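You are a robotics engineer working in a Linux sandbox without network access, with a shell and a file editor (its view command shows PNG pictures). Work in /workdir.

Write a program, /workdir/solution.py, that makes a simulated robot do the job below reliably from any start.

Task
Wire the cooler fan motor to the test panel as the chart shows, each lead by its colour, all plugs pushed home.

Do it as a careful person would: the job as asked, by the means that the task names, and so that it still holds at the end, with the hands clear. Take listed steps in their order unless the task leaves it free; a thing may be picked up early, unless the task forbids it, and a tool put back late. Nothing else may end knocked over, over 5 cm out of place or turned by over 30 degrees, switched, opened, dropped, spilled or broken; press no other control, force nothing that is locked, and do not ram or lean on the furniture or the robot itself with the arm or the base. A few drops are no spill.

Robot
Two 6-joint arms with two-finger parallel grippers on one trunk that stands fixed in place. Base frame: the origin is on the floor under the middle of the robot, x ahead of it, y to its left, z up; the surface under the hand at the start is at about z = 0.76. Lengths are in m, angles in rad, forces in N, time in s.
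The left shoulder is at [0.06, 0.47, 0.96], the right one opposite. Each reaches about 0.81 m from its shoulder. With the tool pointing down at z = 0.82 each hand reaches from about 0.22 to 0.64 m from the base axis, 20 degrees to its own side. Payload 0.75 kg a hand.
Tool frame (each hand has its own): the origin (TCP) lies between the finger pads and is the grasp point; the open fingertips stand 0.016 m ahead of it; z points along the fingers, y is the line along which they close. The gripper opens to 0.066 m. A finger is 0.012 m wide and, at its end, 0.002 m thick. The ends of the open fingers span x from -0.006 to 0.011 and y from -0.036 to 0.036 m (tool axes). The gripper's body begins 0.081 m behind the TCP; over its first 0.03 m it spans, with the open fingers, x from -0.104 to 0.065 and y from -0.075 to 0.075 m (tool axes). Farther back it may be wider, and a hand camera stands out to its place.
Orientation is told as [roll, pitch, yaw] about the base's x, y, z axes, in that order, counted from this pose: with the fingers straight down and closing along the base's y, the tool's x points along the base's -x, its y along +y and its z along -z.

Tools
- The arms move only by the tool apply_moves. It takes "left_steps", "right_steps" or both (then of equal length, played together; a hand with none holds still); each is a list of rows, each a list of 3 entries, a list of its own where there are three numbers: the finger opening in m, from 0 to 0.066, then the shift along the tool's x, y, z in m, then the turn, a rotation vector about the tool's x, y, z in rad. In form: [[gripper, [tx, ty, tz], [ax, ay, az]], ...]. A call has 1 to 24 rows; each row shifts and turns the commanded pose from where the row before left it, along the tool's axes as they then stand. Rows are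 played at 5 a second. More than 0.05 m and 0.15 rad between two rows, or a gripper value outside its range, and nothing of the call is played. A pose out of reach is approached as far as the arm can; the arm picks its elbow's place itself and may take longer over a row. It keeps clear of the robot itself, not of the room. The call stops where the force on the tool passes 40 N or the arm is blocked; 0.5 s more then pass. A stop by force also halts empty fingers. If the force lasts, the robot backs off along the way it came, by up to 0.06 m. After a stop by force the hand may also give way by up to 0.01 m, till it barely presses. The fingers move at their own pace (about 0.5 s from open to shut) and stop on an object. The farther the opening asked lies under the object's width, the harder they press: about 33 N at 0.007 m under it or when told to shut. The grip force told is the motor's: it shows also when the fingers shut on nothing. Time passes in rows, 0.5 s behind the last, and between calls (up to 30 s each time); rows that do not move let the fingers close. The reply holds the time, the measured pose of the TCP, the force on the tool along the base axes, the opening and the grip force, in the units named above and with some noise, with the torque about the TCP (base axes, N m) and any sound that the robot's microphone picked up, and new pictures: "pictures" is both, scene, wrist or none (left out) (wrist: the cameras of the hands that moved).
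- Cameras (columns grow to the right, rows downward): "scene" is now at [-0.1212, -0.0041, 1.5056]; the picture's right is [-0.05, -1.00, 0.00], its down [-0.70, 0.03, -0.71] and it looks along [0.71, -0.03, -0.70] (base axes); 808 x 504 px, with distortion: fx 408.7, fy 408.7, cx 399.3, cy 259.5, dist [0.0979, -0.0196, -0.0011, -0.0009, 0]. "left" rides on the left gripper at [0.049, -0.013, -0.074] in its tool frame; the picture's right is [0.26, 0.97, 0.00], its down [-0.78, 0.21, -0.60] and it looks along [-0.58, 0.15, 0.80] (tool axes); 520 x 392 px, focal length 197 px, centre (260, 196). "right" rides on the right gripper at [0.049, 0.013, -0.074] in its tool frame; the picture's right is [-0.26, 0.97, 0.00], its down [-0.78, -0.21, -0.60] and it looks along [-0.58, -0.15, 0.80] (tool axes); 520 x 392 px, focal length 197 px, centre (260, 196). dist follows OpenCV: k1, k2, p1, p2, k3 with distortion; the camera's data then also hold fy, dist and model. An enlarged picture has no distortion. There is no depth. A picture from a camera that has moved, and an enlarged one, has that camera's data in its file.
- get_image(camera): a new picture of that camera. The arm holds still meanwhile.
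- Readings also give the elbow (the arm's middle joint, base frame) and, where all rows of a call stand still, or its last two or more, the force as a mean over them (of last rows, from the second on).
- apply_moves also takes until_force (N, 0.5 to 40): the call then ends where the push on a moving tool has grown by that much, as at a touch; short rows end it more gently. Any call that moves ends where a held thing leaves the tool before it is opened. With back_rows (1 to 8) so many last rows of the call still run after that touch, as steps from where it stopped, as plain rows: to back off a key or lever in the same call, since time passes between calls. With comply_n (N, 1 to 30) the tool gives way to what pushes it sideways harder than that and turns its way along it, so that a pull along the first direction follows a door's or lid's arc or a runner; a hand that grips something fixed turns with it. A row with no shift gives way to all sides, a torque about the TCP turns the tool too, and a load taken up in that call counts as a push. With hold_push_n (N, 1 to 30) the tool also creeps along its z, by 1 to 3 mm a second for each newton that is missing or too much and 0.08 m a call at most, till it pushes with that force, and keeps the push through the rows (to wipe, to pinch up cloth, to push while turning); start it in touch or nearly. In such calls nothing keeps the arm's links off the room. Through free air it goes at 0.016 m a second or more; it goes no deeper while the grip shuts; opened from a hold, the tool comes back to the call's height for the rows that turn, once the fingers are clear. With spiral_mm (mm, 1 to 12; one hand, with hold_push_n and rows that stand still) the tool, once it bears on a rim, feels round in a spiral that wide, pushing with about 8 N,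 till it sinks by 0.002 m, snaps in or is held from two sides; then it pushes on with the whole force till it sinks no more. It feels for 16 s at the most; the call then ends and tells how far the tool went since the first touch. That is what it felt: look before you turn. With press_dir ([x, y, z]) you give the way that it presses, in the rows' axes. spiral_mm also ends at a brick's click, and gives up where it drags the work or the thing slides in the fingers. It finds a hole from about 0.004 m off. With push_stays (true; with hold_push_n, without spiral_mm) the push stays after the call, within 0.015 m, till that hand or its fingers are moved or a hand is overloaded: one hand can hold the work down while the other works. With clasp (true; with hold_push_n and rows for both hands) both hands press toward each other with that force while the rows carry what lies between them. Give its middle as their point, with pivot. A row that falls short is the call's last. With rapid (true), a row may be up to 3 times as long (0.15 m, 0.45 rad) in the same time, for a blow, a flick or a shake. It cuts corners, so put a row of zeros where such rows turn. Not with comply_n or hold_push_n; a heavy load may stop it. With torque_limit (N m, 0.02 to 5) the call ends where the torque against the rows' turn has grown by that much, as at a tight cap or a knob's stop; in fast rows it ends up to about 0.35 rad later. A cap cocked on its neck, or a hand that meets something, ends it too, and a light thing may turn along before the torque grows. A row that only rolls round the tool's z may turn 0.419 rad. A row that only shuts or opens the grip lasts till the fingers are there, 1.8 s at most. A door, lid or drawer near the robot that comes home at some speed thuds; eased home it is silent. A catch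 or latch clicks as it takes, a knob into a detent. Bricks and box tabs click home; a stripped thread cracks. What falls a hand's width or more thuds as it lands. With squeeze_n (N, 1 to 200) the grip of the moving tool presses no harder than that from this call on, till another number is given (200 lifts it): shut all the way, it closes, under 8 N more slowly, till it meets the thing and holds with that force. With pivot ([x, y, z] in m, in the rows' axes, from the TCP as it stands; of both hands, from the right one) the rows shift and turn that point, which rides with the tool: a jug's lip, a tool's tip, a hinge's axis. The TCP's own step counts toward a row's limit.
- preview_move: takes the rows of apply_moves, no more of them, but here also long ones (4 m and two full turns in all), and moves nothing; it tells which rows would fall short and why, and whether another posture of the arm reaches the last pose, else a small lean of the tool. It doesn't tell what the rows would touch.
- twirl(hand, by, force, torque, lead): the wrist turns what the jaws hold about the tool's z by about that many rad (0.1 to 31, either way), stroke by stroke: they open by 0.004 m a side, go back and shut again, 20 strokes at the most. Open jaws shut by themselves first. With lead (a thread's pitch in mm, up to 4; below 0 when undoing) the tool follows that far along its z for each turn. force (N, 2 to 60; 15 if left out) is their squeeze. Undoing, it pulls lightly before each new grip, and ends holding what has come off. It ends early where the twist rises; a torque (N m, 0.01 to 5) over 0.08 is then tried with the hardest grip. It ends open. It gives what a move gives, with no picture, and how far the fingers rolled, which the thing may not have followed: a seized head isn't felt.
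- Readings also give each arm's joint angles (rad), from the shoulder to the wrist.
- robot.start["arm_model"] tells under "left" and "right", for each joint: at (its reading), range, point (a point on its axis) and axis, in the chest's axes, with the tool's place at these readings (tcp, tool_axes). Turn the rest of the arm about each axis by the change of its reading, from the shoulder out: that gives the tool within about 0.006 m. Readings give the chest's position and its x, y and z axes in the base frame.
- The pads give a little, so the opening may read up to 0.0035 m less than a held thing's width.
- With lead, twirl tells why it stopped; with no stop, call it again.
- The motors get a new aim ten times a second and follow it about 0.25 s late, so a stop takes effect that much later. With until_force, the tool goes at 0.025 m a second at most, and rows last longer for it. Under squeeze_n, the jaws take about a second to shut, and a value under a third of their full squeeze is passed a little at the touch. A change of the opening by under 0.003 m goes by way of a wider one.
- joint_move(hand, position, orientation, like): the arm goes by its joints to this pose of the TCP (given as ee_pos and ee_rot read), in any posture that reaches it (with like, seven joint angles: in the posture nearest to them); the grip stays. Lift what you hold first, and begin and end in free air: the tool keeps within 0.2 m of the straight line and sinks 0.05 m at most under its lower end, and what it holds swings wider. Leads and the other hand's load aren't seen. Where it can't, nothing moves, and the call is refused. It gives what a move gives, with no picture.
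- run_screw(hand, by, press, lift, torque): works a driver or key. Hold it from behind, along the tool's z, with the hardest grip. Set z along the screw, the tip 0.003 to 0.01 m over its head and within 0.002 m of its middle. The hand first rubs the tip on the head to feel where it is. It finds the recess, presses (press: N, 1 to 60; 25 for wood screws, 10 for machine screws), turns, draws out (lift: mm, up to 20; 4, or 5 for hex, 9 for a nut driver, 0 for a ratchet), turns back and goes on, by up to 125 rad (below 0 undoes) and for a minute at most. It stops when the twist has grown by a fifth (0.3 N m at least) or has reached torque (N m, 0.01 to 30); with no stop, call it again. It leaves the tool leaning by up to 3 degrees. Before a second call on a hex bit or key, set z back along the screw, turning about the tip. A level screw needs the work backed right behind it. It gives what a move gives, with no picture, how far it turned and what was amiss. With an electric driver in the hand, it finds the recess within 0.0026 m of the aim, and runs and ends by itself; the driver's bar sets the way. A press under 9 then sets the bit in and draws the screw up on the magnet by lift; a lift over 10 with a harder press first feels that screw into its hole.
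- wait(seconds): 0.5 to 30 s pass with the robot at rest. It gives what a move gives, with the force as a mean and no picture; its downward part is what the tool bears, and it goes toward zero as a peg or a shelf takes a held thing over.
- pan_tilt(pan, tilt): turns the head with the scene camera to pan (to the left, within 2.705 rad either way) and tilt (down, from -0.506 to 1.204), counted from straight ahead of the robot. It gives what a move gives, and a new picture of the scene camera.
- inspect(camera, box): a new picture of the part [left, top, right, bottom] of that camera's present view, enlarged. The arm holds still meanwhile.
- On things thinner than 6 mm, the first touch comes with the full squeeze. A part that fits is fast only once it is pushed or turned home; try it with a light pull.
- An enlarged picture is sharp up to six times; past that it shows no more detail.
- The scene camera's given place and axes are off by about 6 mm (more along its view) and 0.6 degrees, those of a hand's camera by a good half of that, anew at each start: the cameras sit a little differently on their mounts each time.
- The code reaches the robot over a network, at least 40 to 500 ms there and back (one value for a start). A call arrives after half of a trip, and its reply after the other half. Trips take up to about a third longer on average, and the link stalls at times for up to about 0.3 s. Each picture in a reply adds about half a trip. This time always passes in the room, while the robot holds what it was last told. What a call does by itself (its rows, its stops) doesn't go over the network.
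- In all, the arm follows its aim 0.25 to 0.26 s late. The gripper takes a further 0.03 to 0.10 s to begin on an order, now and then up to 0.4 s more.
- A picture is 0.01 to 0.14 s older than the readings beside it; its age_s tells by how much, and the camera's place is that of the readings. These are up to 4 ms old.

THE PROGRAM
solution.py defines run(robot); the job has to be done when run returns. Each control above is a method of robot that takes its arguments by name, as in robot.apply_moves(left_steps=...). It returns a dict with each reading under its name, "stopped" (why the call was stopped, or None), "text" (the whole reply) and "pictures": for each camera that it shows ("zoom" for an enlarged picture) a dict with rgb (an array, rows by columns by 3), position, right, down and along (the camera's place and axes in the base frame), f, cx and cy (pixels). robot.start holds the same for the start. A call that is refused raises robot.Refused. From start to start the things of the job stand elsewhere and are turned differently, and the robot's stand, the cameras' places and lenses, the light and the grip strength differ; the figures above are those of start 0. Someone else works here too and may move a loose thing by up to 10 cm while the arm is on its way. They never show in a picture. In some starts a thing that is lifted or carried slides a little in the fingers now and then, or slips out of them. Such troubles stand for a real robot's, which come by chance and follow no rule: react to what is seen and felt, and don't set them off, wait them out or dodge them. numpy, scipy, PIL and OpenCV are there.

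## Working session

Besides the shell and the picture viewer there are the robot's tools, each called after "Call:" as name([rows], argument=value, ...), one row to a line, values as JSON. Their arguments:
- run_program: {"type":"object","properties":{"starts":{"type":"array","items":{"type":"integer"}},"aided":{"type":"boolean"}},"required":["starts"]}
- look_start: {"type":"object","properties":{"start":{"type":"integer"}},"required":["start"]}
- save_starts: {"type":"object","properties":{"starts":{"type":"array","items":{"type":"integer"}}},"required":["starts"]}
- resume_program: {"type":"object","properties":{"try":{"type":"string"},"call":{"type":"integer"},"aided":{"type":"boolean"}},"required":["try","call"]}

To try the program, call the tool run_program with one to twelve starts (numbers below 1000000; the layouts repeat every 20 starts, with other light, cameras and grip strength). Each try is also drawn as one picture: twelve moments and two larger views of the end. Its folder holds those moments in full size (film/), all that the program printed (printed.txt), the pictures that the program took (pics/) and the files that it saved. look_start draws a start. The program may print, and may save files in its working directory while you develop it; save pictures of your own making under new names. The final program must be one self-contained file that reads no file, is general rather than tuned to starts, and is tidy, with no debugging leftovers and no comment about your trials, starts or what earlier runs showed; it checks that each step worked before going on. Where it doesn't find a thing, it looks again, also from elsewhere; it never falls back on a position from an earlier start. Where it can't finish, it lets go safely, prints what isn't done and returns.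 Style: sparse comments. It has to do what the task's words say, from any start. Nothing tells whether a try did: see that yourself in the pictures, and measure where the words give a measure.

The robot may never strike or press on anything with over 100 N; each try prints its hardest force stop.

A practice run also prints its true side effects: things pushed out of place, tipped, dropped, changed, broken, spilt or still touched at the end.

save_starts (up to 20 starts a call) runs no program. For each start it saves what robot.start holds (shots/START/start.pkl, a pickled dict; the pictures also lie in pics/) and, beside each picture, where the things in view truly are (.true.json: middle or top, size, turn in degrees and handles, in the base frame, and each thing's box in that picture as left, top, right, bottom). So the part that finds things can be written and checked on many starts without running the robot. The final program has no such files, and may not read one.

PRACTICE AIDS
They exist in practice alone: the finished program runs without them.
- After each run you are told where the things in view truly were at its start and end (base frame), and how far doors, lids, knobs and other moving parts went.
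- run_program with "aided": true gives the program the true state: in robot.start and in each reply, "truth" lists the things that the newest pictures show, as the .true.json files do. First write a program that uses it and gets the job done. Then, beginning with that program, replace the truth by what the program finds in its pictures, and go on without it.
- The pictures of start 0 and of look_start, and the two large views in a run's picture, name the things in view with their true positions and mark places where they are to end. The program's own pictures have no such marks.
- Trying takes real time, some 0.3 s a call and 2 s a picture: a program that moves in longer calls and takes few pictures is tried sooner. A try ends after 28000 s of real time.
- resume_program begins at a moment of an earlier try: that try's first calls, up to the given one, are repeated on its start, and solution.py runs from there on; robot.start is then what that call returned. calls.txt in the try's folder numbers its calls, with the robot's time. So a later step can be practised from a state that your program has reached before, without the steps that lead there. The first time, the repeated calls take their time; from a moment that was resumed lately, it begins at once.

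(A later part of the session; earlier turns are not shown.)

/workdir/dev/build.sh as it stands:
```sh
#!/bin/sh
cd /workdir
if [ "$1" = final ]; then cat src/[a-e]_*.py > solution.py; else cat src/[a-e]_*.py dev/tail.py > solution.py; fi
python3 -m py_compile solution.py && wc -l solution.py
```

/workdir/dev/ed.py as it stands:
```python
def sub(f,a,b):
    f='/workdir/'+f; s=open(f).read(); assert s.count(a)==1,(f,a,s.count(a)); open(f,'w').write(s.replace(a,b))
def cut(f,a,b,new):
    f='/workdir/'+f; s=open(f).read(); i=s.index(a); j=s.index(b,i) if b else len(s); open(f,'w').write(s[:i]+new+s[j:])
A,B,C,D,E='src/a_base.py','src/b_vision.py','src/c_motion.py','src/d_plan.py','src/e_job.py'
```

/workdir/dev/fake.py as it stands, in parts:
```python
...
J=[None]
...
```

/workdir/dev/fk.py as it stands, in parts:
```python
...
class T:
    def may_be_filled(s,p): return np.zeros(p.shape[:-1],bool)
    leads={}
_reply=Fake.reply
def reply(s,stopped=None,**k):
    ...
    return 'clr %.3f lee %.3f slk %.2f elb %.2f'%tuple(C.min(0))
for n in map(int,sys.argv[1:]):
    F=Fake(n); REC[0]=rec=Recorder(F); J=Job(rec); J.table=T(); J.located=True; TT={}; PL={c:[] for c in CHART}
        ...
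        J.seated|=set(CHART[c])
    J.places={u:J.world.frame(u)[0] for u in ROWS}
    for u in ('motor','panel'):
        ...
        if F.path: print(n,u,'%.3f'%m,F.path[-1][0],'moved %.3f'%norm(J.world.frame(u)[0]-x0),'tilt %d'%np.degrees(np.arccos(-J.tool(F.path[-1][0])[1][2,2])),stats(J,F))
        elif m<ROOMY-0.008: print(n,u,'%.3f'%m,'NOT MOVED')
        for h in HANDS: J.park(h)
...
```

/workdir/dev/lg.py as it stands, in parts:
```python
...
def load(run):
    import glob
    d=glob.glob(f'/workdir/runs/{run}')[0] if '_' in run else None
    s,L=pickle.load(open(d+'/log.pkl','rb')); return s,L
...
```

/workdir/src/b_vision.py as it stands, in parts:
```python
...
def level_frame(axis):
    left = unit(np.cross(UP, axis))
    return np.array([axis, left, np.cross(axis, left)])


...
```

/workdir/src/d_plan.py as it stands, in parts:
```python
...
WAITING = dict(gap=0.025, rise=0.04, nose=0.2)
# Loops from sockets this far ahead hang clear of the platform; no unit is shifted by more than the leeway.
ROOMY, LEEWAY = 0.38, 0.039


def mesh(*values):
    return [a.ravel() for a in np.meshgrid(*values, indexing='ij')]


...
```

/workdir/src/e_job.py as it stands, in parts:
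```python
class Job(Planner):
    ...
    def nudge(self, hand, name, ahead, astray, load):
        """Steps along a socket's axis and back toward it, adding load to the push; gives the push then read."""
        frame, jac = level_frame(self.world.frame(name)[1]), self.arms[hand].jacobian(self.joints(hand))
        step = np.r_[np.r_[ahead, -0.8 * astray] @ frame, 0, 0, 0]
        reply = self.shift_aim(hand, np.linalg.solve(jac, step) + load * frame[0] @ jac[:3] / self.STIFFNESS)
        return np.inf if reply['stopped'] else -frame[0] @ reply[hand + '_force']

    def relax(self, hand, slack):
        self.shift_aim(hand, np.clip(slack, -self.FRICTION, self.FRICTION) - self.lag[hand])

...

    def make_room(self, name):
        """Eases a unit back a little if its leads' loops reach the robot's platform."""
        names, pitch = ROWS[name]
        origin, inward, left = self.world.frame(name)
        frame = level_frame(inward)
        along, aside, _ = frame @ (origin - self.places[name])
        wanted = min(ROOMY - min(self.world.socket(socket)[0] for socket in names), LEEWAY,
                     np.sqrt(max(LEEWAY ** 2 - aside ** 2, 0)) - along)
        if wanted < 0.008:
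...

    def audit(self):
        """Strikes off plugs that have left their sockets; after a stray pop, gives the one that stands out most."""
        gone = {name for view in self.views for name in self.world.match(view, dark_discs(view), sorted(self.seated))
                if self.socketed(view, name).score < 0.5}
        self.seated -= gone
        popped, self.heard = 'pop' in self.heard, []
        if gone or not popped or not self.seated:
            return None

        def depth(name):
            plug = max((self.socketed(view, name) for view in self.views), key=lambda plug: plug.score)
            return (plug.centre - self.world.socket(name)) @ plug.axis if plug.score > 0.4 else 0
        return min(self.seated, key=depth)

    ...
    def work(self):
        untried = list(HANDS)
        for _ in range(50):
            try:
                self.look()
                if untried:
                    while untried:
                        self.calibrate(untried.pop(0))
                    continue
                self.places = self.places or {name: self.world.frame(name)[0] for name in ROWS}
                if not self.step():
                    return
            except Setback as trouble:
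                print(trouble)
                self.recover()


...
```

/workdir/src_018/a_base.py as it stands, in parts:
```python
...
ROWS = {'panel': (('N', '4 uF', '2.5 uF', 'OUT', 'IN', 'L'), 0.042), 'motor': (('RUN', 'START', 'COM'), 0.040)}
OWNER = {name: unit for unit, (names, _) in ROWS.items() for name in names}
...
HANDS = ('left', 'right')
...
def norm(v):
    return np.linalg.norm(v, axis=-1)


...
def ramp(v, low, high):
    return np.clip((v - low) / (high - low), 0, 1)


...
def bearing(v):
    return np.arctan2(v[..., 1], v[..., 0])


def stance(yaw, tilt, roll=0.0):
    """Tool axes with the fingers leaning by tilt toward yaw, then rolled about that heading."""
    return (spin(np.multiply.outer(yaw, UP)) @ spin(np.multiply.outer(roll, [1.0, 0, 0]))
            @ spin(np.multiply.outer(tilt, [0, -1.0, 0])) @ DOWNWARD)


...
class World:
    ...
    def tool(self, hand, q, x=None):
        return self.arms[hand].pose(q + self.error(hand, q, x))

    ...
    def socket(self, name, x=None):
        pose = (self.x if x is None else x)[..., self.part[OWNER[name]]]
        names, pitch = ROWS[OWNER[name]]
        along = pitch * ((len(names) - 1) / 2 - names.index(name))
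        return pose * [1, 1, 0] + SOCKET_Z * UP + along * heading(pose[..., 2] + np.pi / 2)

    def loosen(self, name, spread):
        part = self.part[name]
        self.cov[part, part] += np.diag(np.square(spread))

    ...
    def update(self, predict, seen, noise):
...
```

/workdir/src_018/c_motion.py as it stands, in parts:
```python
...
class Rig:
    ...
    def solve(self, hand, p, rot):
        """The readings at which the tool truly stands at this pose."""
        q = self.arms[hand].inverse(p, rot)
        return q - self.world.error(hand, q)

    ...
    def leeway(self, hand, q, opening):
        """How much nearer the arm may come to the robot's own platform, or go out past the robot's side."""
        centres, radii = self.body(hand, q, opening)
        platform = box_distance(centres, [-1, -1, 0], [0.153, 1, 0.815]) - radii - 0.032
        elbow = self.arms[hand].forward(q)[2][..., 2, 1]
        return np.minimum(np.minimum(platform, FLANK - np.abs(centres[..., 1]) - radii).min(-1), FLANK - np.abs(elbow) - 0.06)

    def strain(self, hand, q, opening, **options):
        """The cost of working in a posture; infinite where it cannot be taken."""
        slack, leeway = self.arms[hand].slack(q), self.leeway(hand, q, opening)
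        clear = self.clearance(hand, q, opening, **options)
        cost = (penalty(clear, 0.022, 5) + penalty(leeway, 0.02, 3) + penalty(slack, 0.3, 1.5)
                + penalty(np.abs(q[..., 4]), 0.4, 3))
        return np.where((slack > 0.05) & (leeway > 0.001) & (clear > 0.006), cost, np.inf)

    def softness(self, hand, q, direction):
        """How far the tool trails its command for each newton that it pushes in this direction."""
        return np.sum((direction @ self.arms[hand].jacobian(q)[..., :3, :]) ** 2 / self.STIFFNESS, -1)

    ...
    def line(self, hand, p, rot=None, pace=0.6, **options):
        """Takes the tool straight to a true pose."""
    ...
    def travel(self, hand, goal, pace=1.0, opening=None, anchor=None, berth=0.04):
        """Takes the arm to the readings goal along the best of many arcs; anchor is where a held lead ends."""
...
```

```bash
cd /workdir; for s in 62 63 69 70 76; do echo == $s; grep "make_room\|LEAD\|TRUTH" runs/018_start$s/trace.txt | tail -17 | cut -c1-165; done; grep -il "still touch" runs/*/*.txt | head; python3 - <<'EOF'
import pickle
s,l=pickle.load(open('/workdir/runs/018_start62/log.pkl','rb'))
for n,k,r in l[-3:]:
    for t in r.get('truth',[]):
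        if 'lead' in t['name']: print(t)
EOF
```

```text
== 62
 423   TRUTH bla(300,103,42|91) bla(317,22,42|90) blu(299,143,42|90) blu(315,-62,42|90) red(316,-188,42|91) red(316,-146,42|90) yel(298,183,42|90) yel(316,-104,42|90
 423   LEAD red (180,-189,46) (185,-219,33) (292,-188,41) (292,-146,42)
 423   LEAD yel (197,140,52) (274,182,42) (279,-102,46) (292,-104,42)
 423   LEAD blu (188,118,54) (264,-54,42) (275,142,42) (291,-62,42)
 423   LEAD bla (188,88,16) (236,8,26) (276,102,42) (293,22,42)
 423 > make_room (motor)
 455   TRUTH bla(317,22,42|90) bla(333,103,42|91) blu(315,-62,42|90) blu(332,143,42|90) red(315,-188,42|90) red(316,-146,42|90) yel(316,-104,42|90) yel(330,183,42|90
 455   LEAD red (180,-189,45) (185,-219,32) (291,-188,42) (292,-146,42)
 455   LEAD yel (224,141,53) (279,-101,46) (292,-104,42) (306,182,42)
 455   LEAD blu (200,105,41) (261,-51,41) (291,-62,42) (308,142,42)
 455   LEAD bla (213,95,14) (238,9,24) (293,22,42) (309,102,42)
 455 > make_room (panel)
 479   TRUTH bla(317,22,42|90) bla(333,103,42|91) blu(315,-62,42|90) blu(332,143,42|90) red(316,-188,42|90) red(316,-146,42|90) yel(316,-104,42|91) yel(330,183,42|90
 479   LEAD red (180,-189,45) (185,-219,32) (292,-188,42) (292,-146,42)
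 479   LEAD yel (223,142,53) (279,-101,46) (292,-104,41) (306,182,42)
 479   LEAD blu (204,111,53) (261,-51,41) (291,-62,42) (308,142,42)
 479   LEAD bla (214,96,14) (237,9,24) (293,22,42) (309,102,42)
== 63
 387   TRUTH bla(336,78,42|90) bla(352,150,42|89) blu(320,-4,42|90) blu(351,190,42|90) red(299,-128,42|90) red(305,-87,42|90) yel(313,-46,42|91) yel(349,230,42|91)
 387   LEAD red (176,-165,19) (176,-165,19) (263,-81,39) (282,-83,42)
 387   LEAD yel (235,-18,39) (289,-41,42) (290,217,35) (325,229,42)
 387   LEAD blu (180,160,31) (247,36,38) (297,0,42) (327,189,42)
 387   LEAD bla (183,116,12) (186,152,15) (312,82,42) (328,149,43)
 387 > make_room (motor)
 412   TRUTH bla(336,78,42|90) bla(367,152,42|90) blu(320,-4,42|90) blu(366,192,42|90) red(299,-128,42|90) red(305,-87,42|90) yel(313,-46,42|91) yel(364,232,42|91)
 412   LEAD red (176,-165,19) (176,-165,19) (263,-81,39) (282,-83,42)
 412   LEAD yel (237,-15,39) (289,-41,42) (308,221,36) (340,230,42)
 412   LEAD blu (192,167,28) (248,37,39) (297,0,42) (342,191,42)
 412   LEAD bla (192,126,10) (201,165,14) (312,82,42) (343,151,42)
 412 > make_room (panel)
 435   TRUTH bla(336,78,42|90) bla(367,152,42|90) blu(320,-4,42|90) blu(366,192,42|90) red(299,-129,42|90) red(305,-87,42|90) yel(313,-46,42|91) yel(364,232,42|91)
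 435   LEAD red (176,-165,19) (176,-165,19) (263,-81,39) (282,-83,42)
 435   LEAD yel (237,-15,39) (289,-41,42) (308,221,36) (340,230,42)
 435   LEAD blu (192,167,28) (248,37,39) (297,0,42) (342,191,42)
 435   LEAD bla (192,126,10) (201,165,14) (312,82,42) (343,151,42)
== 69
 329   TRUTH bla(307,-49,42|90) bla(323,64,42|90) blu(314,-133,42|90) blu(331,103,42|90) red(321,-217,42|90) red(324,-259,42|91) yel(317,-175,42|90) yel(338,142,42|9
 329   LEAD red (180,-259,71) (180,-223,71) (297,-219,42) (300,-261,41)
 329   LEAD yel (248,-156,35) (277,138,29) (293,-176,42) (314,147,42)
 329   LEAD blu (223,99,34) (244,-113,41) (290,-135,42) (307,108,42)
 329   LEAD bla (168,-6,3) (171,42,9) (283,-51,42) (299,69,42)
 329 > make_room (motor)
 362   TRUTH bla(307,-49,42|90) bla(357,58,42|90) blu(314,-133,42|90) blu(364,97,42|90) red(321,-217,42|90) red(324,-259,42|90) yel(317,-175,42|90) yel(371,136,42|91
 362   LEAD red (180,-259,71) (180,-223,71) (297,-219,42) (300,-261,42)
 362   LEAD yel (239,-146,32) (293,-176,42) (313,135,32) (348,141,42)
 362   LEAD blu (242,-108,41) (255,96,40) (290,-135,42) (341,102,42)
 362   LEAD bla (177,13,16) (197,56,24) (283,-51,42) (333,62,42)
 362 > make_room (panel)
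 396   TRUTH bla(342,-46,42|90) bla(357,58,42|90) blu(348,-130,42|90) blu(364,97,42|90) red(354,-213,42|90) red(357,-255,42|90) yel(351,-171,42|90) yel(371,136,42|91
 396   LEAD red (208,-232,11) (211,-264,12) (330,-215,42) (333,-257,42)
 396   LEAD yel (281,-154,36) (298,123,26) (327,-173,42) (348,141,42)
 396   LEAD blu (252,93,47) (274,-107,43) (323,-131,42) (341,102,42)
 396   LEAD bla (195,-4,30) (199,43,38) (318,-48,42) (333,62,42)
== 70
 341   TRUTH bla(320,84,42|90) bla(325,-12,42|90) blu(323,124,42|90) blu(331,-96,42|90) red(337,-180,42|91) red(340,-222,42|91) yel(328,164,42|90) yel(334,-138,42|90
 341   LEAD red (191,-197,9) (195,-229,9) (313,-181,42) (316,-223,41)
 341   LEAD yel (206,144,59) (262,-124,47) (304,166,42) (310,-139,42)
 341   LEAD blu (189,68,35) (268,-82,38) (300,126,42) (307,-97,42)
 341   LEAD bla (170,3,7) (170,46,9) (296,86,42) (301,-14,42)
 341 > make_room (motor)
 374   TRUTH bla(325,-12,42|90) bla(355,83,42|90) blu(331,-96,42|90) blu(359,123,42|90) red(337,-180,42|91) red(340,-222,42|91) yel(334,-138,42|90) yel(364,163,42|90
 374   LEAD red (191,-197,9) (195,-229,9) (313,-181,42) (316,-223,41)
 374   LEAD yel (241,144,57) (257,-114,47) (310,-139,42) (340,165,42)
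 374   LEAD blu (212,75,30) (259,-71,34) (307,-97,42) (335,126,42)
 374   LEAD bla (183,18,11) (189,61,17) (301,-14,42) (331,86,42)
 374 > make_room (panel)
 399   TRUTH bla(325,-13,42|90) bla(355,83,42|90) blu(332,-96,42|90) blu(359,123,42|90) red(338,-180,42|91) red(341,-222,42|91) yel(335,-138,42|90) yel(364,163,42|90
 399   LEAD red (191,-198,10) (195,-230,10) (314,-182,42) (317,-224,41)
 399   LEAD yel (241,144,57) (261,-118,47) (311,-140,42) (340,165,42)
 399   LEAD blu (212,75,30) (260,-71,34) (307,-97,42) (335,126,42)
 399   LEAD bla (180,22,11) (189,61,18) (301,-14,42) (331,86,42)
== 76
 789   TRUTH bla(324,-61,42|90) bla(326,28,42|89) blu(326,68,42|91) blu(331,-145,42|90) red(337,-229,42|91) red(340,-270,42|91) yel(327,108,42|90) yel(334,-187,42|90
 789   LEAD red (191,-247,8) (194,-279,11) (313,-230,41) (316,-272,41)
 789   LEAD yel (235,-151,32) (272,100,39) (303,108,42) (310,-188,42)
 789   LEAD blu (196,-6,23) (262,-135,44) (302,68,42) (307,-147,42)
 789   LEAD bla (180,-1,55) (180,-1,55) (300,-63,42) (302,29,43)
 789 > make_room (motor)
 820   TRUTH bla(324,-61,42|90) bla(354,28,42|89) blu(331,-145,42|90) blu(356,68,42|91) red(337,-229,42|91) red(340,-270,42|91) yel(334,-187,42|90) yel(358,108,42|90
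 820   LEAD red (191,-247,8) (194,-279,11) (313,-230,41) (316,-272,41)
 820   LEAD yel (223,-137,28) (306,104,39) (310,-188,42) (334,109,42)
 820   LEAD blu (211,6,24) (256,-127,45) (307,-147,42) (332,69,42)
 820   LEAD bla (201,18,50) (201,19,58) (300,-63,42) (330,30,43)
 820 > make_room (panel)
 849   TRUTH bla(345,-60,42|90) bla(354,28,42|89) blu(352,-144,42|90) blu(356,68,42|91) red(358,-227,42|91) red(362,-269,42|91) yel(355,-185,42|90) yel(358,108,42|90
 849   LEAD red (212,-246,9) (216,-279,12) (334,-229,41) (338,-271,41)
 849   LEAD yel (188,-5,12) (260,-153,35) (331,-187,42) (334,109,42)
 849   LEAD blu (211,-1,26) (284,-131,43) (328,-145,42) (332,69,42)
 849   LEAD bla (206,4,61) (207,3,52) (321,-61,42) (330,30,43)
{'name': 'red test lead', 'centre': [0.229, -0.184, 0.793], 'corners': [[0.18, -0.189, 0.805], [0.185, -0.219, 0.792], [0.292, -0.188, 0.802], [0.292, -0.146, 0.802]], 'top_z': 0.805}
{'name': 'yellow test lead', 'centre': [0.242, 0.044, 0.8], 'corners': [[0.223, 0.142, 0.814], [0.279, -0.101, 0.806], [0.292, -0.104, 0.801], [0.306, 0.182, 0.802]], 'top_z': 0.821}
{'name': 'blue test lead', 'centre': [0.244, 0.066, 0.793], 'corners': [[0.261, -0.051, 0.801], [0.291, -0.062, 0.802], [0.308, 0.142, 0.802], [0.204, 0.111, 0.814]], 'top_z': 0.826}
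{'name': 'black test lead', 'centre': [0.251, 0.062, 0.79], 'corners': [[0.214, 0.096, 0.774], [0.237, 0.009, 0.784], [0.293, 0.022, 0.802], [0.309, 0.102, 0.802]], 'top_z': 0.824}
{'name': 'red test lead', 'centre': [0.229, -0.184, 0.793], 'corners': [[0.18, -0.189, 0.805], [0.185, -0.219, 0.792], [0.292, -0.188, 0.802], [0.292, -0.146, 0.802]], 'top_z': 0.805}
{'name': 'yellow test lead', 'centre': [0.242, 0.044, 0.8], 'corners': [[0.223, 0.142, 0.814], [0.279, -0.101, 0.806], [0.292, -0.104, 0.801], [0.306, 0.182, 0.802]], 'top_z': 0.821}
{'name': 'blue test lead', 'centre': [0.244, 0.066, 0.793], 'corners': [[0.261, -0.051, 0.801], [0.291, -0.062, 0.802], [0.308, 0.142, 0.802], [0.204, 0.111, 0.814]], 'top_z': 0.826}
{'name': 'black test lead', 'centre': [0.251, 0.062, 0.79], 'corners': [[0.214, 0.096, 0.774], [0.237, 0.009, 0.784], [0.293, 0.022, 0.802], [0.309, 0.102, 0.802]], 'top_z': 0.824}
{'name': 'red test lead', 'centre': [0.229, -0.184, 0.793], 'corners': [[0.18, -0.189, 0.805], [0.185, -0.219, 0.792], [0.292, -0.188, 0.802], [0.292, -0.146, 0.802]], 'top_z': 0.805}
{'name': 'yellow test lead', 'centre': [0.242, 0.044, 0.8], 'corners': [[0.223, 0.142, 0.814], [0.279, -0.101, 0.806], [0.292, -0.104, 0.801], [0.306, 0.182, 0.802]], 'top_z': 0.821}
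{'name': 'blue test lead', 'centre': [0.244, 0.066, 0.793], 'corners': [[0.261, -0.051, 0.801], [0.291, -0.062, 0.802], [0.308, 0.142, 0.802], [0.204, 0.111, 0.814]], 'top_z': 0.826}
{'name': 'black test lead', 'centre': [0.251, 0.062, 0.79], 'corners': [[0.214, 0.096, 0.774], [0.237, 0.009, 0.784], [0.293, 0.022, 0.802], [0.309, 0.102, 0.802]], 'top_z': 0.824}
```

```bash
cd /workdir; for s in 63 69 70; do echo == $s; awk '/make_room \(panel/{f=1} /> look/{if(f)exit} f{print}' runs/018_start$s/trace.txt | cut -c1-130 | head -60; done; python3 - <<'EOF'
import pickle,numpy as np
for st,i in ((62,472),(63,428),(70,392)):
    s,l=pickle.load(open(f'/workdir/runs/018_start{st}/log.pkl','rb'))
    for j in range(i-3,i+2):
        n,k,r=l[j]
        print(st,j+1,np.round(r['right_joint angles'],3),r['right_moment'],r['stopped'])
EOF
```

```text
== 63
 412 > make_room (panel)
 415      tip [tcp [306.1 -24.5 822.8] F [ 0.7 -2.7  2.5]
 416      tip [tcp [309.2 -23.1 821.5] F [-0.8  0.8  2.6]
 417      tip [tcp [311.  -21.7 817.6] F [-2.1 10.2  2.5]
 418      tip [tcp [313.8 -23.4 820.4] F [-2.2  8.4  0.8]
 419      tip [tcp [315.7 -25.3 822. ] F [-2.4  9.4  1.5]
 420      tip [tcp [315.5 -26.5 822. ] F [-4.9 11.8  2.5]
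 421      tip [tcp [315.5 -26.9 822. ] F [-6.6  7.2  3. ]
 422      tip [tcp [315.7 -27.2 822. ] F [-7.4  1.6  4.1]
 423      tip [tcp [315.6 -27.7 821. ] F [-8.5 -4.5  3.3]
 424      tip [tcp [315.6 -27.6 820.5] F [ -8.4 -11.1  -0.4]
 425      tip [tcp [315.4 -27.5 820.3] F [ -9.1 -11.6  -1.1]
 426      tip [tcp [315.8 -25.7 819.8] F [-10.1 -14.6  -3. ]
 427      tip [tcp [316.  -24.9 819.7] F [-12.   -8.2  -5.3]
 428      tip [tcp [316.2 -24.6 819.7] F [-15.4  -9.7  -6.4]
 429   ! stopped in row 2 (left hand): the arm was blocked (hand on something outside); the commanded pose is now the m None 
 429      tip [tcp [315.6 -24.6 820.2] F [ 0.2  1.6 -0.2]
 430      tip [tcp [315.7 -25.1 820.1] F [-2.1  2.5  4. ]
== 69
 362 > make_room (panel)
 365      tip [tcp [ 298.7 -151.6  824.7] F [-3.1 -6.4  2.9]
 366      tip [tcp [ 301.  -151.   823.2] F [-2.2 -5.1  2.8]
 367      tip [tcp [ 305.3 -151.3  823.4] F [-2.5 -4.8  3.1]
 368      tip [tcp [ 307.9 -150.3  824.4] F [-3.3 -6.2  2.4]
 369      tip [tcp [ 309.7 -150.5  822.8] F [-2.7 -4.2  3.2]
 370      tip [tcp [ 309.6 -148.5  822.9] F [-6.3 -6.8  3.1]
 371      tip [tcp [ 309.6 -148.2  822.4] F [-6.8 -1.4  0. ]
 372      tip [tcp [ 309.9 -148.7  822.2] F [-7.7 -2.5 -1.4]
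 373      tip [tcp [ 309.9 -148.8  822. ] F [-9.4  5.4 -1.9]
 374      tip [tcp [ 309.9 -149.1  822. ] F [-10.5   4.3  -4.3]
 375      tip [tcp [ 310.2 -149.6  821.6] F [-12.5   6.9  -5.5]
 376      tip [tcp [ 310.6 -151.9  821.4] F [-15.5   2.7  -6. ]
 377      tip [tcp [ 310.3 -153.7  821.3] F [-17.5   3.6  -6.2]
 378      tip [tcp [ 310.5 -154.1  821.9] F [-20.6  -1.   -7.5]
 379      tip [tcp [ 311.9 -153.8  823.5] F [-23.2  -3.8  -6.3]
 380      tip [tcp [ 314.7 -148.8  827.2] F [-25.1  -6.4  -2.1]
 381      tip [tcp [ 315.3 -147.6  827.5] F [-25.7  -5.7   1.9]
 382      tip [tcp [ 319.7 -147.9  828.9] F [-26.9  -5.5   4.7]
 383      tip [tcp [ 324.7 -150.7  825.2] F [-22.1  -6.5   4.3]
 384      tip [tcp [ 326.3 -151.5  823.1] F [-28.   -7.4   5.4]
 385      tip [tcp [ 330.5 -149.5  823.6] F [-28.   -9.7   3.9]
 386      tip [tcp [ 331.5 -148.2  823.1] F [-27.5  -7.7   3.2]
 387      tip [tcp [ 336.  -150.4  823.3] F [-24.3  -5.7   0.7]
 388      tip [tcp [ 339.2 -149.1  825. ] F [-25.7  -7.1   2.7]
 389      tip [tcp [ 341.6 -147.2  823.7] F [-27.   -8.5   4.2]
 390      tip [tcp [ 343.7 -146.5  823.4] F [-27.6  -8.7   3.6]
 391      tip [tcp [ 343.6 -145.3  823. ] F [-0.7 -1.1  0.5]
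== 70
 374 > make_room (panel)
 377      tip [tcp [ 319.  -120.4  822. ] F [-1.4 -2.4  1.5]
 378      tip [tcp [ 320.8 -120.1  822.5] F [-1.5 -1.3  2.1]
 379      tip [tcp [ 325.1 -121.9  821.6] F [-2.8 -4.5  3. ]
 380      tip [tcp [ 327.4 -121.9  821.6] F [-3.3 -6.5  3.3]
 381      tip [tcp [ 329.7 -120.6  822.9] F [-2.3 -5.4  2.6]
 382      tip [tcp [ 330.  -118.9  820.8] F [-7.7 -7.4  4.1]
 383      tip [tcp [ 330.  -118.4  820.3] F [-6.8 -4.9  2.6]
 384      tip [tcp [ 330.1 -118.3  820.1] F [-8.5 -0.2  1.8]
 385      tip [tcp [ 330.2 -118.5  820. ] F [-9.2  2.7 -1.8]
 386      tip [tcp [ 330.3 -118.7  820. ] F [-11.2   4.9  -0.8]
 387      tip [tcp [ 330.3 -118.7  820.1] F [-10.4   7.2  -7.1]
 388      tip [tcp [ 330.3 -119.1  820.3] F [-12.   10.1  -7.7]
 389      tip [tcp [ 330.5 -119.9  820.7] F [-13.   12.5  -8.2]
 390      tip [tcp [ 330.8 -121.4  821.5] F [-13.8   7.7  -8.9]
 391      tip [tcp [ 330.8 -121.6  821.8] F [-18.1   8.9  -8.1]
 392      tip [tcp [ 331.2 -122.1  822.1] F [-19.6   7.7  -5.6]
 393   ! stopped in row 2 (right hand): the arm was blocked (hand on something outside); the commanded pose is now the  None 
 393      tip [tcp [ 331.  -121.3  822. ] F [ 0.9  2.7 -0.9]
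 394      tip [tcp [ 331.1 -120.6  822.1] F [-1.4 -2.1  2.6]
62 470 [ 1.283  0.539  0.     1.883 -1.159  0.852  2.124] [-0.05, 0.01, -0.04] None
62 471 [ 1.281  0.536  0.     1.887 -1.159  0.846  2.126] [-0.01, 0.17, -0.13] None
62 472 [ 1.281  0.536  0.     1.888 -1.161  0.845  2.117] [0.07, 0.13, 0.21] None
62 473 [ 1.281  0.534  0.     1.89  -1.161  0.843  2.115] [0.05, 0.07, 0.05] stopped in row 2 (right hand): the arm was blocked (hand on something outside); the commanded pose is now the measured one
62 474 [ 1.281  0.536  0.     1.89  -1.162  0.841  2.121] [-0.11, -0.16, -0.03] None
63 426 [ 0.094 -0.414  0.     1.861  0.045  1.702  0.101] [0.0, 0.05, 0.01] None
63 427 [ 0.094 -0.414  0.     1.861  0.045  1.702  0.101] [0.03, -0.01, -0.01] None
63 428 [ 0.094 -0.414  0.     1.861  0.045  1.702  0.101] [0.02, 0.03, -0.05] None
63 429 [ 0.094 -0.414  0.     1.861  0.045  1.702  0.101] [0.01, -0.01, 0.01] stopped in row 2 (left hand): the arm was blocked (hand on something outside); the commanded pose is now the measured one
63 430 [ 0.094 -0.414  0.     1.861  0.045  1.702  0.101] [0.0, 0.03, -0.01] None
70 390 [ 1.211  0.443  0.     2.065 -1.304  0.693  2.241] [0.13, 0.25, 0.26] None
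70 391 [ 1.211  0.443  0.     2.065 -1.302  0.693  2.248] [-0.02, 0.22, -0.11] None
70 392 [ 1.21   0.443  0.     2.065 -1.302  0.693  2.244] [-0.01, 0.17, -0.02] None
70 393 [ 1.211  0.443  0.     2.061 -1.299  0.693  2.243] [-0.07, -0.05, -0.13] stopped in row 2 (right hand): the arm was blocked (hand on something outside); the commanded pose is now the measured one
70 394 [ 1.211  0.443  0.     2.063 -1.304  0.691  2.255] [-0.09, -0.13, -0.18] None
```

```bash
cd /workdir; cat > dev/blk.py <<'EOF'
import pickle,sys,numpy as np
from scipy.spatial.transform import Rotation as R
D=np.diag([-1.,1,-1])
def pose(r,h): return np.array(r[h+'_ee_pos']),R.from_euler('xyz',r[h+'_ee_rot']).as_matrix()@D
for d,a,b in ((62,466,474),(63,423,430),(70,386,394),(69,376,391),(76,832,844)):
    s,l=pickle.load(open(f'/workdir/runs/018_start{d}/log.pkl','rb'))
    C={h:pose(s,h) for h in('left','right')}
    for i,(n,k,r) in enumerate(l):
        if n!='apply_moves' or isinstance(r,str): continue
        h='left' if 'left_steps' in k else 'right'; p,rot=C[h]; p0=p
        for g,t,w in k[h+'_steps']: p=p+rot@t; rot=rot@R.from_rotvec(w).as_matrix()
        C[h]=p,rot; m,mr=pose(r,h)
        if a<=i+1<=b: print(d,i+1,'off',(1e3*(p-m)).round(1),'|%.1f|'%(1e3*np.linalg.norm(p-m)),'rot',np.round(R.from_matrix(rot@mr.T).as_rotvec(),3),'step %.1f'%(1e3*np.linalg.norm(p-p0)),r[h+'_force'],'STOP' if r['stopped'] else '')
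        if r['stopped']: C[h]=m,mr
EOF
python3 dev/blk.py
```

```text
62 466 off [ 19.8 -11.2   3.7] |23.1| rot [ 0.    -0.014 -0.035] step 6.8 [-9.8, 1.4, 0.1] 
62 467 off [ 25.  -15.3   5.3] |29.8| rot [-0.001 -0.017 -0.048] step 6.8 [-10.0, 6.5, -0.1] 
62 468 off [ 30.2 -19.4   6.9] |36.6| rot [-0.004 -0.016 -0.065] step 6.9 [-12.5, 8.1, -0.9] 
62 469 off [ 35.3 -23.7   8.5] |43.4| rot [ 0.002 -0.021 -0.079] step 6.9 [-13.7, 5.7, -3.6] 
62 470 off [ 40.3 -28.   10.2] |50.1| rot [ 0.    -0.022 -0.093] step 6.8 [-14.6, 10.5, -5.2] 
62 471 off [ 45.2 -32.2  11.7] |56.7| rot [-0.004 -0.028 -0.104] step 6.8 [-14.6, 13.9, -6.3] 
62 472 off [ 50.2 -36.3  13.2] |63.4| rot [ 0.002 -0.03  -0.124] step 6.7 [-16.3, 12.5, -8.8] 
62 473 off [ 55.6 -40.5  14.5] |70.3| rot [ 0.002 -0.034 -0.136] step 6.7 [-1.0, -1.7, 0.7] STOP
62 474 off [ 0.1 -1.6 -3.9] |4.2| rot [-0.008  0.004  0.001] step 5.3 [-0.9, -2.6, 3.7] 
63 423 off [29.5 15.8  4. ] |33.7| rot [-0.002 -0.015  0.046] step 9.1 [-8.5, -4.5, 3.3] 
63 424 off [37.  21.2  5.9] |43.1| rot [-0.001 -0.008  0.067] step 9.5 [-8.4, -11.1, -0.4] 
63 425 off [44.7 26.7  8. ] |52.6| rot [-0.001 -0.013  0.084] step 9.5 [-9.1, -11.6, -1.1] 
63 426 off [51.6 30.6 10.5] |60.9| rot [-0.004 -0.017  0.1  ] step 9.5 [-10.1, -14.6, -3.0] 
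63 427 off [58.5 34.  13. ] |69.0| rot [-0.011 -0.02   0.117] step 8.7 [-12.0, -8.2, -5.3] 
63 428 off [65.4 37.6 15.6] |77.0| rot [-0.008 -0.025  0.125] step 8.4 [-15.4, -9.7, -6.4] 
63 429 off [72.9 41.2 17.6] |85.6| rot [-0.011 -0.028  0.142] step 8.3 [0.2, 1.6, -0.2] STOP
63 430 off [ 0.9  1.4 -5.1] |5.4| rot [ 0.011  0.004 -0.003] step 5.4 [-2.1, 2.5, 4.0] 
70 386 off [ 21.6 -14.    8.6] |27.1| rot [ 0.01  -0.018 -0.049] step 6.5 [-11.2, 4.9, -0.8] 
70 387 off [ 26.  -18.1  10.5] |33.4| rot [ 0.013 -0.022 -0.065] step 6.4 [-10.4, 7.2, -7.1] 
70 388 off [ 30.4 -22.   12.3] |39.5| rot [ 0.01  -0.029 -0.077] step 6.4 [-12.0, 10.1, -7.7] 
70 389 off [ 34.5 -25.   13.8] |44.8| rot [ 0.013 -0.031 -0.09 ] step 6.2 [-13.0, 12.5, -8.2] 
70 390 off [ 38.5 -27.   14.4] |49.2| rot [ 0.016 -0.038 -0.102] step 5.7 [-13.8, 7.7, -8.9] 
70 391 off [ 42.8 -28.9  15.1] |53.8| rot [ 0.011 -0.04  -0.105] step 4.9 [-18.1, 8.9, -8.1] 
70 392 off [ 46.7 -30.4  15.5] |57.8| rot [ 0.014 -0.042 -0.116] step 4.8 [-19.6, 7.7, -5.6] 
70 393 off [ 51.3 -32.8  16.1] |62.9| rot [ 0.011 -0.044 -0.123] step 4.6 [0.9, 2.7, -0.9] STOP
70 394 off [ 0.8 -0.  -3.2] |3.3| rot [-0.007  0.005 -0.001] step 3.4 [-1.4, -2.1, 2.6] 
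69 376 off [ 28.6 -12.9  15.1] |34.8| rot [ 0.027 -0.03  -0.064] step 5.4 [-15.5, 2.7, -6.0] 
69 377 off [ 32.5 -12.1  17.7] |39.0| rot [ 0.03  -0.039 -0.065] step 4.7 [-17.5, 3.6, -6.2] 
69 378 off [ 36.1 -11.4  19.8] |42.8| rot [ 0.035 -0.043 -0.076] step 4.6 [-20.6, -1.0, -7.5] 
69 379 off [ 38.4 -11.2  20.4] |44.9| rot [ 0.035 -0.042 -0.077] step 4.4 [-23.2, -3.8, -6.3] 
69 380 off [ 38.8 -14.1  17.1] |44.7| rot [ 0.027 -0.043 -0.08 ] step 3.8 [-25.1, -6.4, -2.1] 
69 381 off [ 41.4 -16.3  13.8] |46.6| rot [ 0.02  -0.044 -0.078] step 4.3 [-25.7, -5.7, 1.9] 
69 382 off [ 40.8 -19.7   9.8] |46.3| rot [ 0.012 -0.036 -0.085] step 5.9 [-26.9, -5.5, 4.7] 
69 383 off [ 38.7 -18.3   9.3] |43.8| rot [ 0.016 -0.032 -0.078] step 5.4 [-22.1, -6.5, 4.3] 
69 384 off [ 40.2 -16.4  10.2] |44.6| rot [ 0.019 -0.033 -0.077] step 3.5 [-28.0, -7.4, 5.4] 
69 385 off [ 39.3 -17.2  10.4] |44.1| rot [ 0.019 -0.032 -0.081] step 3.6 [-28.0, -9.7, 3.9] 
69 386 off [ 41.3 -17.9  11. ] |46.4| rot [ 0.021 -0.032 -0.084] step 3.1 [-27.5, -7.7, 3.2] 
69 387 off [ 40.2 -17.3  11.7] |45.3| rot [ 0.02  -0.035 -0.084] step 3.9 [-24.3, -5.7, 0.7] 
69 388 off [ 40.  -16.9  10.3] |44.7| rot [ 0.018 -0.034 -0.082] step 3.5 [-25.7, -7.1, 2.7] 
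69 389 off [ 40.7 -17.9  10.5] |45.7| rot [ 0.015 -0.034 -0.077] step 3.4 [-27.0, -8.5, 4.2] 
69 390 off [ 41.6 -19.1  10.8] |47.0| rot [ 0.014 -0.032 -0.078] step 3.1 [-27.6, -8.7, 3.6] 
69 391 off [-0.1  4.1  2.4] |4.7| rot [ 0.01  -0.002  0.005] step 49.2 [-0.7, -1.1, 0.5] 
76 832 off [19.2 -9.8 11.6] |24.5| rot [ 0.013 -0.024 -0.051] step 5.2 [-9.5, 6.5, -4.7] 
76 833 off [ 22.7 -12.4  14. ] |29.4| rot [ 0.023 -0.028 -0.069] step 5.2 [-9.8, 6.3, -8.8] 
76 834 off [ 26.2 -14.9  16.3] |34.2| rot [ 0.022 -0.032 -0.074] step 5.0 [-9.2, 8.2, -11.1] 
76 835 off [ 29.2 -16.5  17.4] |37.7| rot [ 0.027 -0.04  -0.084] step 4.8 [-12.0, 7.8, -12.3] 
76 836 off [ 32.5 -18.   18.7] |41.6| rot [ 0.022 -0.042 -0.088] step 4.0 [-15.8, 7.8, -12.8] 
76 837 off [ 35.8 -19.5  19.8] |45.3| rot [ 0.032 -0.046 -0.104] step 4.0 [-16.6, 6.4, -13.0] 
76 838 off [ 39.1 -20.5  20.9] |48.8| rot [ 0.03  -0.048 -0.106] step 3.9 [-19.5, 3.2, -10.1] 
76 839 off [ 39.3 -20.1  20.9] |48.8| rot [ 0.03  -0.05  -0.105] step 3.8 [-21.4, 1.6, -9.3] 
76 840 off [ 36.4 -17.   17.9] |44.0| rot [ 0.023 -0.049 -0.091] step 4.0 [-27.2, -4.6, 1.5] 
76 841 off [ 33.3 -14.1  12.7] |38.3| rot [ 0.014 -0.044 -0.077] step 5.3 [-21.9, -7.9, -2.8] 
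76 842 off [ 32.5 -12.8   8.7] |36.0| rot [ 0.01  -0.037 -0.067] step 6.6 [-27.3, -14.4, 10.4] 
76 843 off [ 34.8 -13.4   6.1] |37.8| rot [ 0.011 -0.034 -0.067] step 5.5 [-0.7, -0.9, -0.3] STOP
76 844 off [-0.3 -1.8 -4.1] |4.5| rot [-0.008  0.005 -0.   ] step 4.5 [-1.2, -1.0, 2.1] 
```

```bash
cd /workdir; cat > /tmp/e.py <<'EOF'
from ed import *
cut(E,"    def make_room(self, name):","    def audit(self):",'''    def make_room(self, owner):
        """Eases a unit back a little if its leads' loops reach the robot's platform."""
        name, beside, opening, roomy, most = EASING[owner]
        frame, start = level_frame(self.world.frame(name)[1]), self.world.socket(name)
        along, aside, _ = frame @ (start - self.places[name])
        wanted = min(roomy - min(self.world.socket(other)[0] for other in ROWS[owner][0]), most,
                     np.sqrt(max(most ** 2 - aside ** 2, 0)) - along)
        if wanted < 0.008:
            return
        tilt, roll = mesh(np.radians([25, 32, 39, 46]), np.radians([-20, -10, 0, 10, 20]))
        rot = stance(bearing(frame[0]) + 0 * tilt, tilt, roll)
        p = start + [0, beside, 0.014] @ frame - rot @ [-0.006, 0, 0.016]
        ways = []
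        for hand in HANDS:
            low, high = self.solve(hand, p, rot), self.solve(hand, p + [-0.025, 0, 0.05] @ frame, rot)
            cost = (self.strain(hand, low, opening, close=True) + self.strain(hand, high, opening) + 12 * roll ** 2
                    + 1000 * self.softness(hand, low, frame[0]))
            ways.append((cost.min(), hand, cost.argmin(), high))
        cost, hand, i, high = min(ways)
        if not np.isfinite(cost):
            return
        self.travel(hand, high[i], opening=opening, berth=0.02)
        self.line(hand, p[i] - 0.012 * frame[0], rot[i], pace=0.4)
        slack, tip, free = self.lag[hand], frame @ (self.tool(hand)[0] - p[i]), 1.0
        for _ in range(50):
            astray = tip[1:] - np.clip(tip[1:], -0.003, 0.003) * (tip[0] > -0.003)
            force = self.nudge(hand, name, 0.0005 + 0.0025 * free, astray, 2 * (1 - free))
            before, tip = tip, frame @ (self.tool(hand)[0] - p[i])
            free = ramp(tip[0] - before[0], 0.0003, 0.002)
            if tip[0] > wanted - 0.003 or max(force, norm(self.state[hand + '_force'])) > 31 or norm(tip[1:]) > 0.011:
                break
        self.relax(hand, slack)
        self.world.loosen(owner, [0.02, 0.005, 0.1])
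        self.world.update(lambda x: self.world.socket(name, x), start + max(tip[0], 0) * frame[0], 0.004)
        self.line(hand, self.tool(hand)[0] + [-0.02, 0, 0.05] @ frame)

''')
sub(E,"{name: self.world.frame(name)[0] for name in ROWS}","{name: self.world.socket(name) for name in OWNER}")
sub(D,'''# Loops from sockets this far ahead hang clear of the platform; no unit is shifted by more than the leeway.
ROOMY, LEEWAY = 0.38, 0.039
''','''# To ease a unit back: the socket at which, and how far to its left, the fingers push; their opening;
# how far ahead its sockets must be for the loops to hang clear of the platform; the most it may be shifted.
EASING = {'motor': ('START', 0.0, 0.038, 0.38, 0.039), 'panel': ('L', -0.017, 0.0, 0.368, 0.043)}
''')
sub('dev/fk.py',"    leads={}\n","    leads={}; edge=0.21\n")
sub('dev/fk.py',"J.places={u:J.world.frame(u)[0] for u in ROWS}","J.places={u:J.world.socket(u) for u in OWNER}")
sub('dev/fk.py',"m<ROOMY-0.008","m<EASING[u][3]-0.008")
EOF
PYTHONPATH=dev python3 /tmp/e.py && dev/build.sh && (python3 dev/fk.py 1 2 3 9 > /tmp/o1 2>&1 & python3 dev/fk.py 10 13 14 16 15 > /tmp/o2 2>&1; wait; cat /tmp/o1 /tmp/o2)
```

```text
1793 solution.py
1 cal lllrrr clr 0.063 lee 0.012 slk 0.34 elb -0.51
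1 yel l 0.7 RUN  clr 0.064 lee 0.016 slk 0.15 elb -0.50
1 blu l 0.7 START  clr 0.041 lee 0.024 slk 0.24 elb -0.50
1 bla r 3.6 COM  clr 0.013 lee 0.012 slk 0.34 elb -0.51
1 red r 1.1 IN  clr 0.046 lee -0.007 slk 0.22 elb -0.53
1 motor 0.319 left moved 0.036 tilt 40 clr 0.016 lee 0.017 slk 0.50 elb -0.50
2 cal lllrrr clr 0.100 lee 0.007 slk 0.46 elb -0.52
2 yel l 0.8 RUN  clr 0.065 lee 0.011 slk 0.21 elb -0.51
2 blu l 0.8 START  clr 0.042 lee 0.015 slk 0.18 elb -0.51
2 bla r 1.8 N  clr 0.018 lee 0.021 slk 0.31 elb -0.50
2 red r 2.2 IN  clr 0.043 lee 0.015 slk 0.46 elb -0.51
2 motor 0.310 left moved 0.036 tilt 39 clr 0.017 lee 0.010 slk 0.50 elb -0.51
2 panel 0.329 right moved 0.029 tilt 44 clr 0.010 lee 0.010 slk 0.50 elb -0.52
3 cal lllrrr clr 0.043 lee 0.006 slk 0.49 elb -0.52
3 yel l 1.7 RUN  clr 0.054 lee 0.014 slk 0.24 elb -0.51
3 blu l 0.9 START  clr 0.041 lee 0.018 slk 0.40 elb -0.51
3 bla r 4.6 N  clr 0.041 lee 0.020 slk 0.10 elb -0.51
3 red r 4.9 IN  clr 0.051 lee 0.022 slk 0.49 elb -0.50
3 motor 0.361 left moved 0.018 tilt 46 clr 0.017 lee 0.018 slk 0.50 elb -0.51
3 panel 0.310 right moved 0.031 tilt 38 clr 0.017 lee 0.010 slk 0.50 elb -0.50
9 cal lllrrr clr 0.038 lee 0.013 slk 0.41 elb -0.51
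9 yel l 1.6 RUN  clr 0.040 lee 0.016 slk 0.25 elb -0.51
9 blu l 0.8 START  clr 0.043 lee 0.014 slk 0.25 elb -0.51
9 bla r 1.2 N  clr 0.046 lee 0.011 slk 0.41 elb -0.51
9 red r 1.2 IN  clr 0.045 lee -0.024 slk 0.41 elb -0.55
9 motor 0.334 left moved 0.036 tilt 46 clr 0.015 lee 0.012 slk 0.50 elb -0.51
9 panel 0.319 right moved 0.033 tilt 46 clr 0.015 lee 0.022 slk 0.37 elb -0.48
10 cal lllrrr clr 0.078 lee 0.013 slk 0.49 elb -0.51
10 yel l 1.2 RUN  clr 0.036 lee 0.014 slk 0.22 elb -0.51
10 blu l 1.0 START  clr 0.042 lee 0.015 slk 0.31 elb -0.51
10 bla r 0.9 N  clr 0.047 lee 0.016 slk 0.37 elb -0.50
10 red r 1.1 IN  clr 0.044 lee 0.003 slk 0.42 elb -0.52
10 motor 0.333 left moved 0.035 tilt 47 clr 0.016 lee 0.015 slk 0.50 elb -0.51
10 panel 0.337 right moved 0.022 tilt 45 clr 0.017 lee 0.035 slk 0.49 elb -0.48
13 cal lllrrr clr 0.104 lee 0.014 slk 0.44 elb -0.51
13 yel l 0.9 RUN  clr 0.065 lee 0.012 slk 0.24 elb -0.51
13 blu l 0.9 START  clr 0.042 lee 0.012 slk 0.26 elb -0.51
13 bla r 1.9 N  clr 0.027 lee 0.016 slk 0.27 elb -0.51
13 red r 1.4 IN  clr 0.044 lee 0.018 slk 0.40 elb -0.51
13 motor 0.331 left moved 0.036 tilt 44 clr 0.017 lee 0.017 slk 0.50 elb -0.51
13 panel 0.336 right moved 0.024 tilt 46 clr 0.015 lee 0.014 slk 0.50 elb -0.51
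14 cal lllrrr clr 0.089 lee 0.008 slk 0.49 elb -0.52
14 yel l 0.7 RUN  clr 0.063 lee 0.015 slk 0.24 elb -0.51
14 blu l 1.0 START  clr 0.042 lee 0.019 slk 0.25 elb -0.51
14 bla r 1.8 N  clr 0.016 lee 0.013 slk 0.25 elb -0.50
14 red r 1.3 IN  clr 0.044 lee 0.005 slk 0.35 elb -0.52
14 motor 0.322 left moved 0.038 tilt 45 clr 0.014 lee 0.011 slk 0.50 elb -0.51
14 panel 0.344 right moved 0.017 tilt 45 clr 0.017 lee 0.010 slk 0.50 elb -0.51
16 cal lllrrr clr 0.065 lee 0.014 slk 0.45 elb -0.51
16 yel l 1.8 RUN  clr 0.041 lee 0.019 slk 0.25 elb -0.51
16 blu l 0.8 START  clr 0.041 lee 0.019 slk 0.24 elb -0.50
16 bla r 1.2 N  clr 0.019 lee 0.013 slk 0.27 elb -0.50
16 red r 1.2 IN  clr 0.045 lee -0.016 slk 0.41 elb -0.54
16 motor 0.332 left moved 0.036 tilt 44 clr 0.013 lee 0.017 slk 0.50 elb -0.50
16 panel 0.337 right moved 0.023 tilt 46 clr 0.014 lee 0.037 slk 0.36 elb -0.48
15 cal lllrrr clr 0.062 lee 0.016 slk 0.49 elb -0.51
15 yel l 0.9 RUN  clr 0.054 lee 0.018 slk 0.21 elb -0.51
15 blu l 1.6 START  clr 0.044 lee 0.017 slk 0.16 elb -0.50
15 bla r 3.9 N  clr 0.043 lee 0.020 slk 0.23 elb -0.50
15 red r 2.4 IN  clr 0.050 lee 0.023 slk 0.49 elb -0.50
```

```bash
cd /workdir; sed -e 's/^for n in map(int,sys.argv\[1:\]):/_fo=Job.follow\ndef follow(s,h,path,*a,**k):\n    import inspect\n    L=s.leeway(h,np.array(path),0.01); e=np.abs(s.arms[h].forward(np.array(path))[2][:,2,1])\n    if L.min()<-0.003: print("   LEE",[f.function+":"+str(f.lineno) for f in inspect.stack()[1:4]],L.round(3)[::3],e.max().round(3),s.arms[h].pose(np.array(path))[0][[0,-1]].round(2).tolist(),np.array(path)[[0,-1]].round(2).tolist())\n    return _fo(s,h,path,*a,**k)\nJob.follow=follow\nfor n in map(int,sys.argv[1:]):/' dev/fk.py > dev/fk2.py; python3 dev/fk2.py 9 16 1 2>&1 | grep -A1 LEE | cut -c1-420
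```

```text
   LEE ['glide:868', 'hang:1444', 'g:1734'] [ 0.049 -0.022  0.005  0.056] 0.548 [[0.29, -0.35, 1.07], [0.27, -0.16, 0.86]] [[0.03, -0.93, 2.62, 1.04, 0.71, -1.14], [1.18, 0.1, 2.54, -2.22, 0.46, 2.61]]
   LEE ['follow:835', 'follow:21', 'glide:868'] [ 0.065  0.016 -0.016 -0.023] 0.549 [[0.29, -0.36, 1.08], [0.28, -0.26, 0.97]] [[-0.05, -0.97, 2.66, 1.19, 0.72, -1.31], [0.91, -0.48, 2.47, -0.44, 0.6, 0.57]]
   LEE ['follow:835', 'follow:21', 'follow:835'] [0.07  0.049 0.023 0.003] 0.533 [[0.29, -0.36, 1.08], [0.29, -0.32, 1.03]] [[-0.08, -0.99, 2.68, 1.26, 0.73, -1.39], [0.4, -0.75, 2.5, 0.45, 0.66, -0.45]]
   LEE ['follow:835', 'follow:21', 'follow:835'] [-0.013 -0.022 -0.024 -0.019] 0.549 [[0.29, -0.31, 1.02], [0.28, -0.26, 0.97]] [[0.45, -0.73, 2.49, 0.37, 0.66, -0.37], [0.91, -0.48, 2.47, -0.44, 0.6, 0.57]]
   LEE ['follow:835', 'follow:21', 'glide:868'] [-0.005  0.029  0.067  0.036] 0.53 [[0.28, -0.26, 0.96], [0.27, -0.16, 0.86]] [[0.97, -0.44, 2.48, -0.59, 0.58, 0.74], [1.18, 0.1, 2.54, -2.22, 0.46, 2.61]]
   LEE ['follow:835', 'follow:21', 'follow:835'] [-0.01   0.005  0.023  0.043] 0.535 [[0.28, -0.26, 0.97], [0.27, -0.21, 0.92]] [[0.94, -0.46, 2.48, -0.52, 0.59, 0.65], [1.18, -0.19, 2.54, -1.33, 0.53, 1.59]]
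9 red r 1.2 IN  clr 0.045 lee -0.024 slk 0.41 elb -0.55
--
   LEE ['glide:868', 'hang:1444', 'g:1734'] [ 0.037 -0.015  0.015  0.059] 0.54 [[0.31, -0.36, 1.06], [0.28, -0.17, 0.86]] [[0.1, -0.82, 2.52, 0.78, 0.68, -0.92], [1.11, 0.1, 2.53, -2.29, 0.44, 2.64]]
   LEE ['follow:835', 'follow:21', 'glide:868'] [ 0.052  0.011 -0.012 -0.014] 0.541 [[0.31, -0.37, 1.07], [0.3, -0.27, 0.97]] [[0.02, -0.85, 2.55, 0.91, 0.69, -1.08], [0.9, -0.44, 2.48, -0.62, 0.57, 0.7]]
   LEE ['follow:835', 'follow:21', 'follow:835'] [0.059 0.037 0.017 0.001] 0.532 [[0.31, -0.37, 1.07], [0.31, -0.32, 1.02]] [[-0.02, -0.87, 2.57, 0.98, 0.69, -1.16], [0.45, -0.68, 2.46, 0.22, 0.63, -0.27]]
   LEE ['follow:835', 'follow:21', 'follow:835'] [-0.01  -0.015 -0.015 -0.009] 0.541 [[0.31, -0.32, 1.02], [0.3, -0.27, 0.97]] [[0.49, -0.66, 2.45, 0.15, 0.63, -0.19], [0.9, -0.44, 2.48, -0.62, 0.57, 0.7]]
16 red r 1.2 IN  clr 0.045 lee -0.016 slk 0.41 elb -0.54
--
   LEE ['glide:868', 'hang:1444', 'g:1734'] [ 0.018 -0.006  0.039  0.065] 0.531 [[0.33, -0.37, 1.06], [0.32, -0.17, 0.86]] [[0.22, -0.8, 2.53, 0.51, 0.44, -0.56], [1.1, 0.25, 2.52, -2.34, 0.76, 2.83]]
   LEE ['follow:835', 'follow:21', 'glide:868'] [ 0.026  0.004 -0.006  0.001] 0.531 [[0.33, -0.37, 1.07], [0.33, -0.28, 0.97]] [[0.16, -0.83, 2.55, 0.64, 0.43, -0.71], [0.86, -0.36, 2.43, -0.78, 0.59, 0.98]]
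   LEE ['follow:835', 'follow:21', 'follow:835'] [ 0.03   0.018  0.007 -0.001] 0.53 [[0.33, -0.38, 1.07], [0.33, -0.33, 1.02]] [[0.14, -0.84, 2.56, 0.71, 0.42, -0.79], [0.47, -0.64, 2.46, -0.0, 0.5, 0.06]]
   LEE ['follow:835', 'follow:21', 'follow:835'] [-0.006 -0.006 -0.001  0.008] 0.531 [[0.33, -0.33, 1.02], [0.33, -0.28, 0.97]] [[0.51, -0.62, 2.46, -0.07, 0.51, 0.14], [0.86, -0.36, 2.43, -0.78, 0.59, 0.98]]
1 red r 1.1 IN  clr 0.046 lee -0.007 slk 0.22 elb -0.53
```

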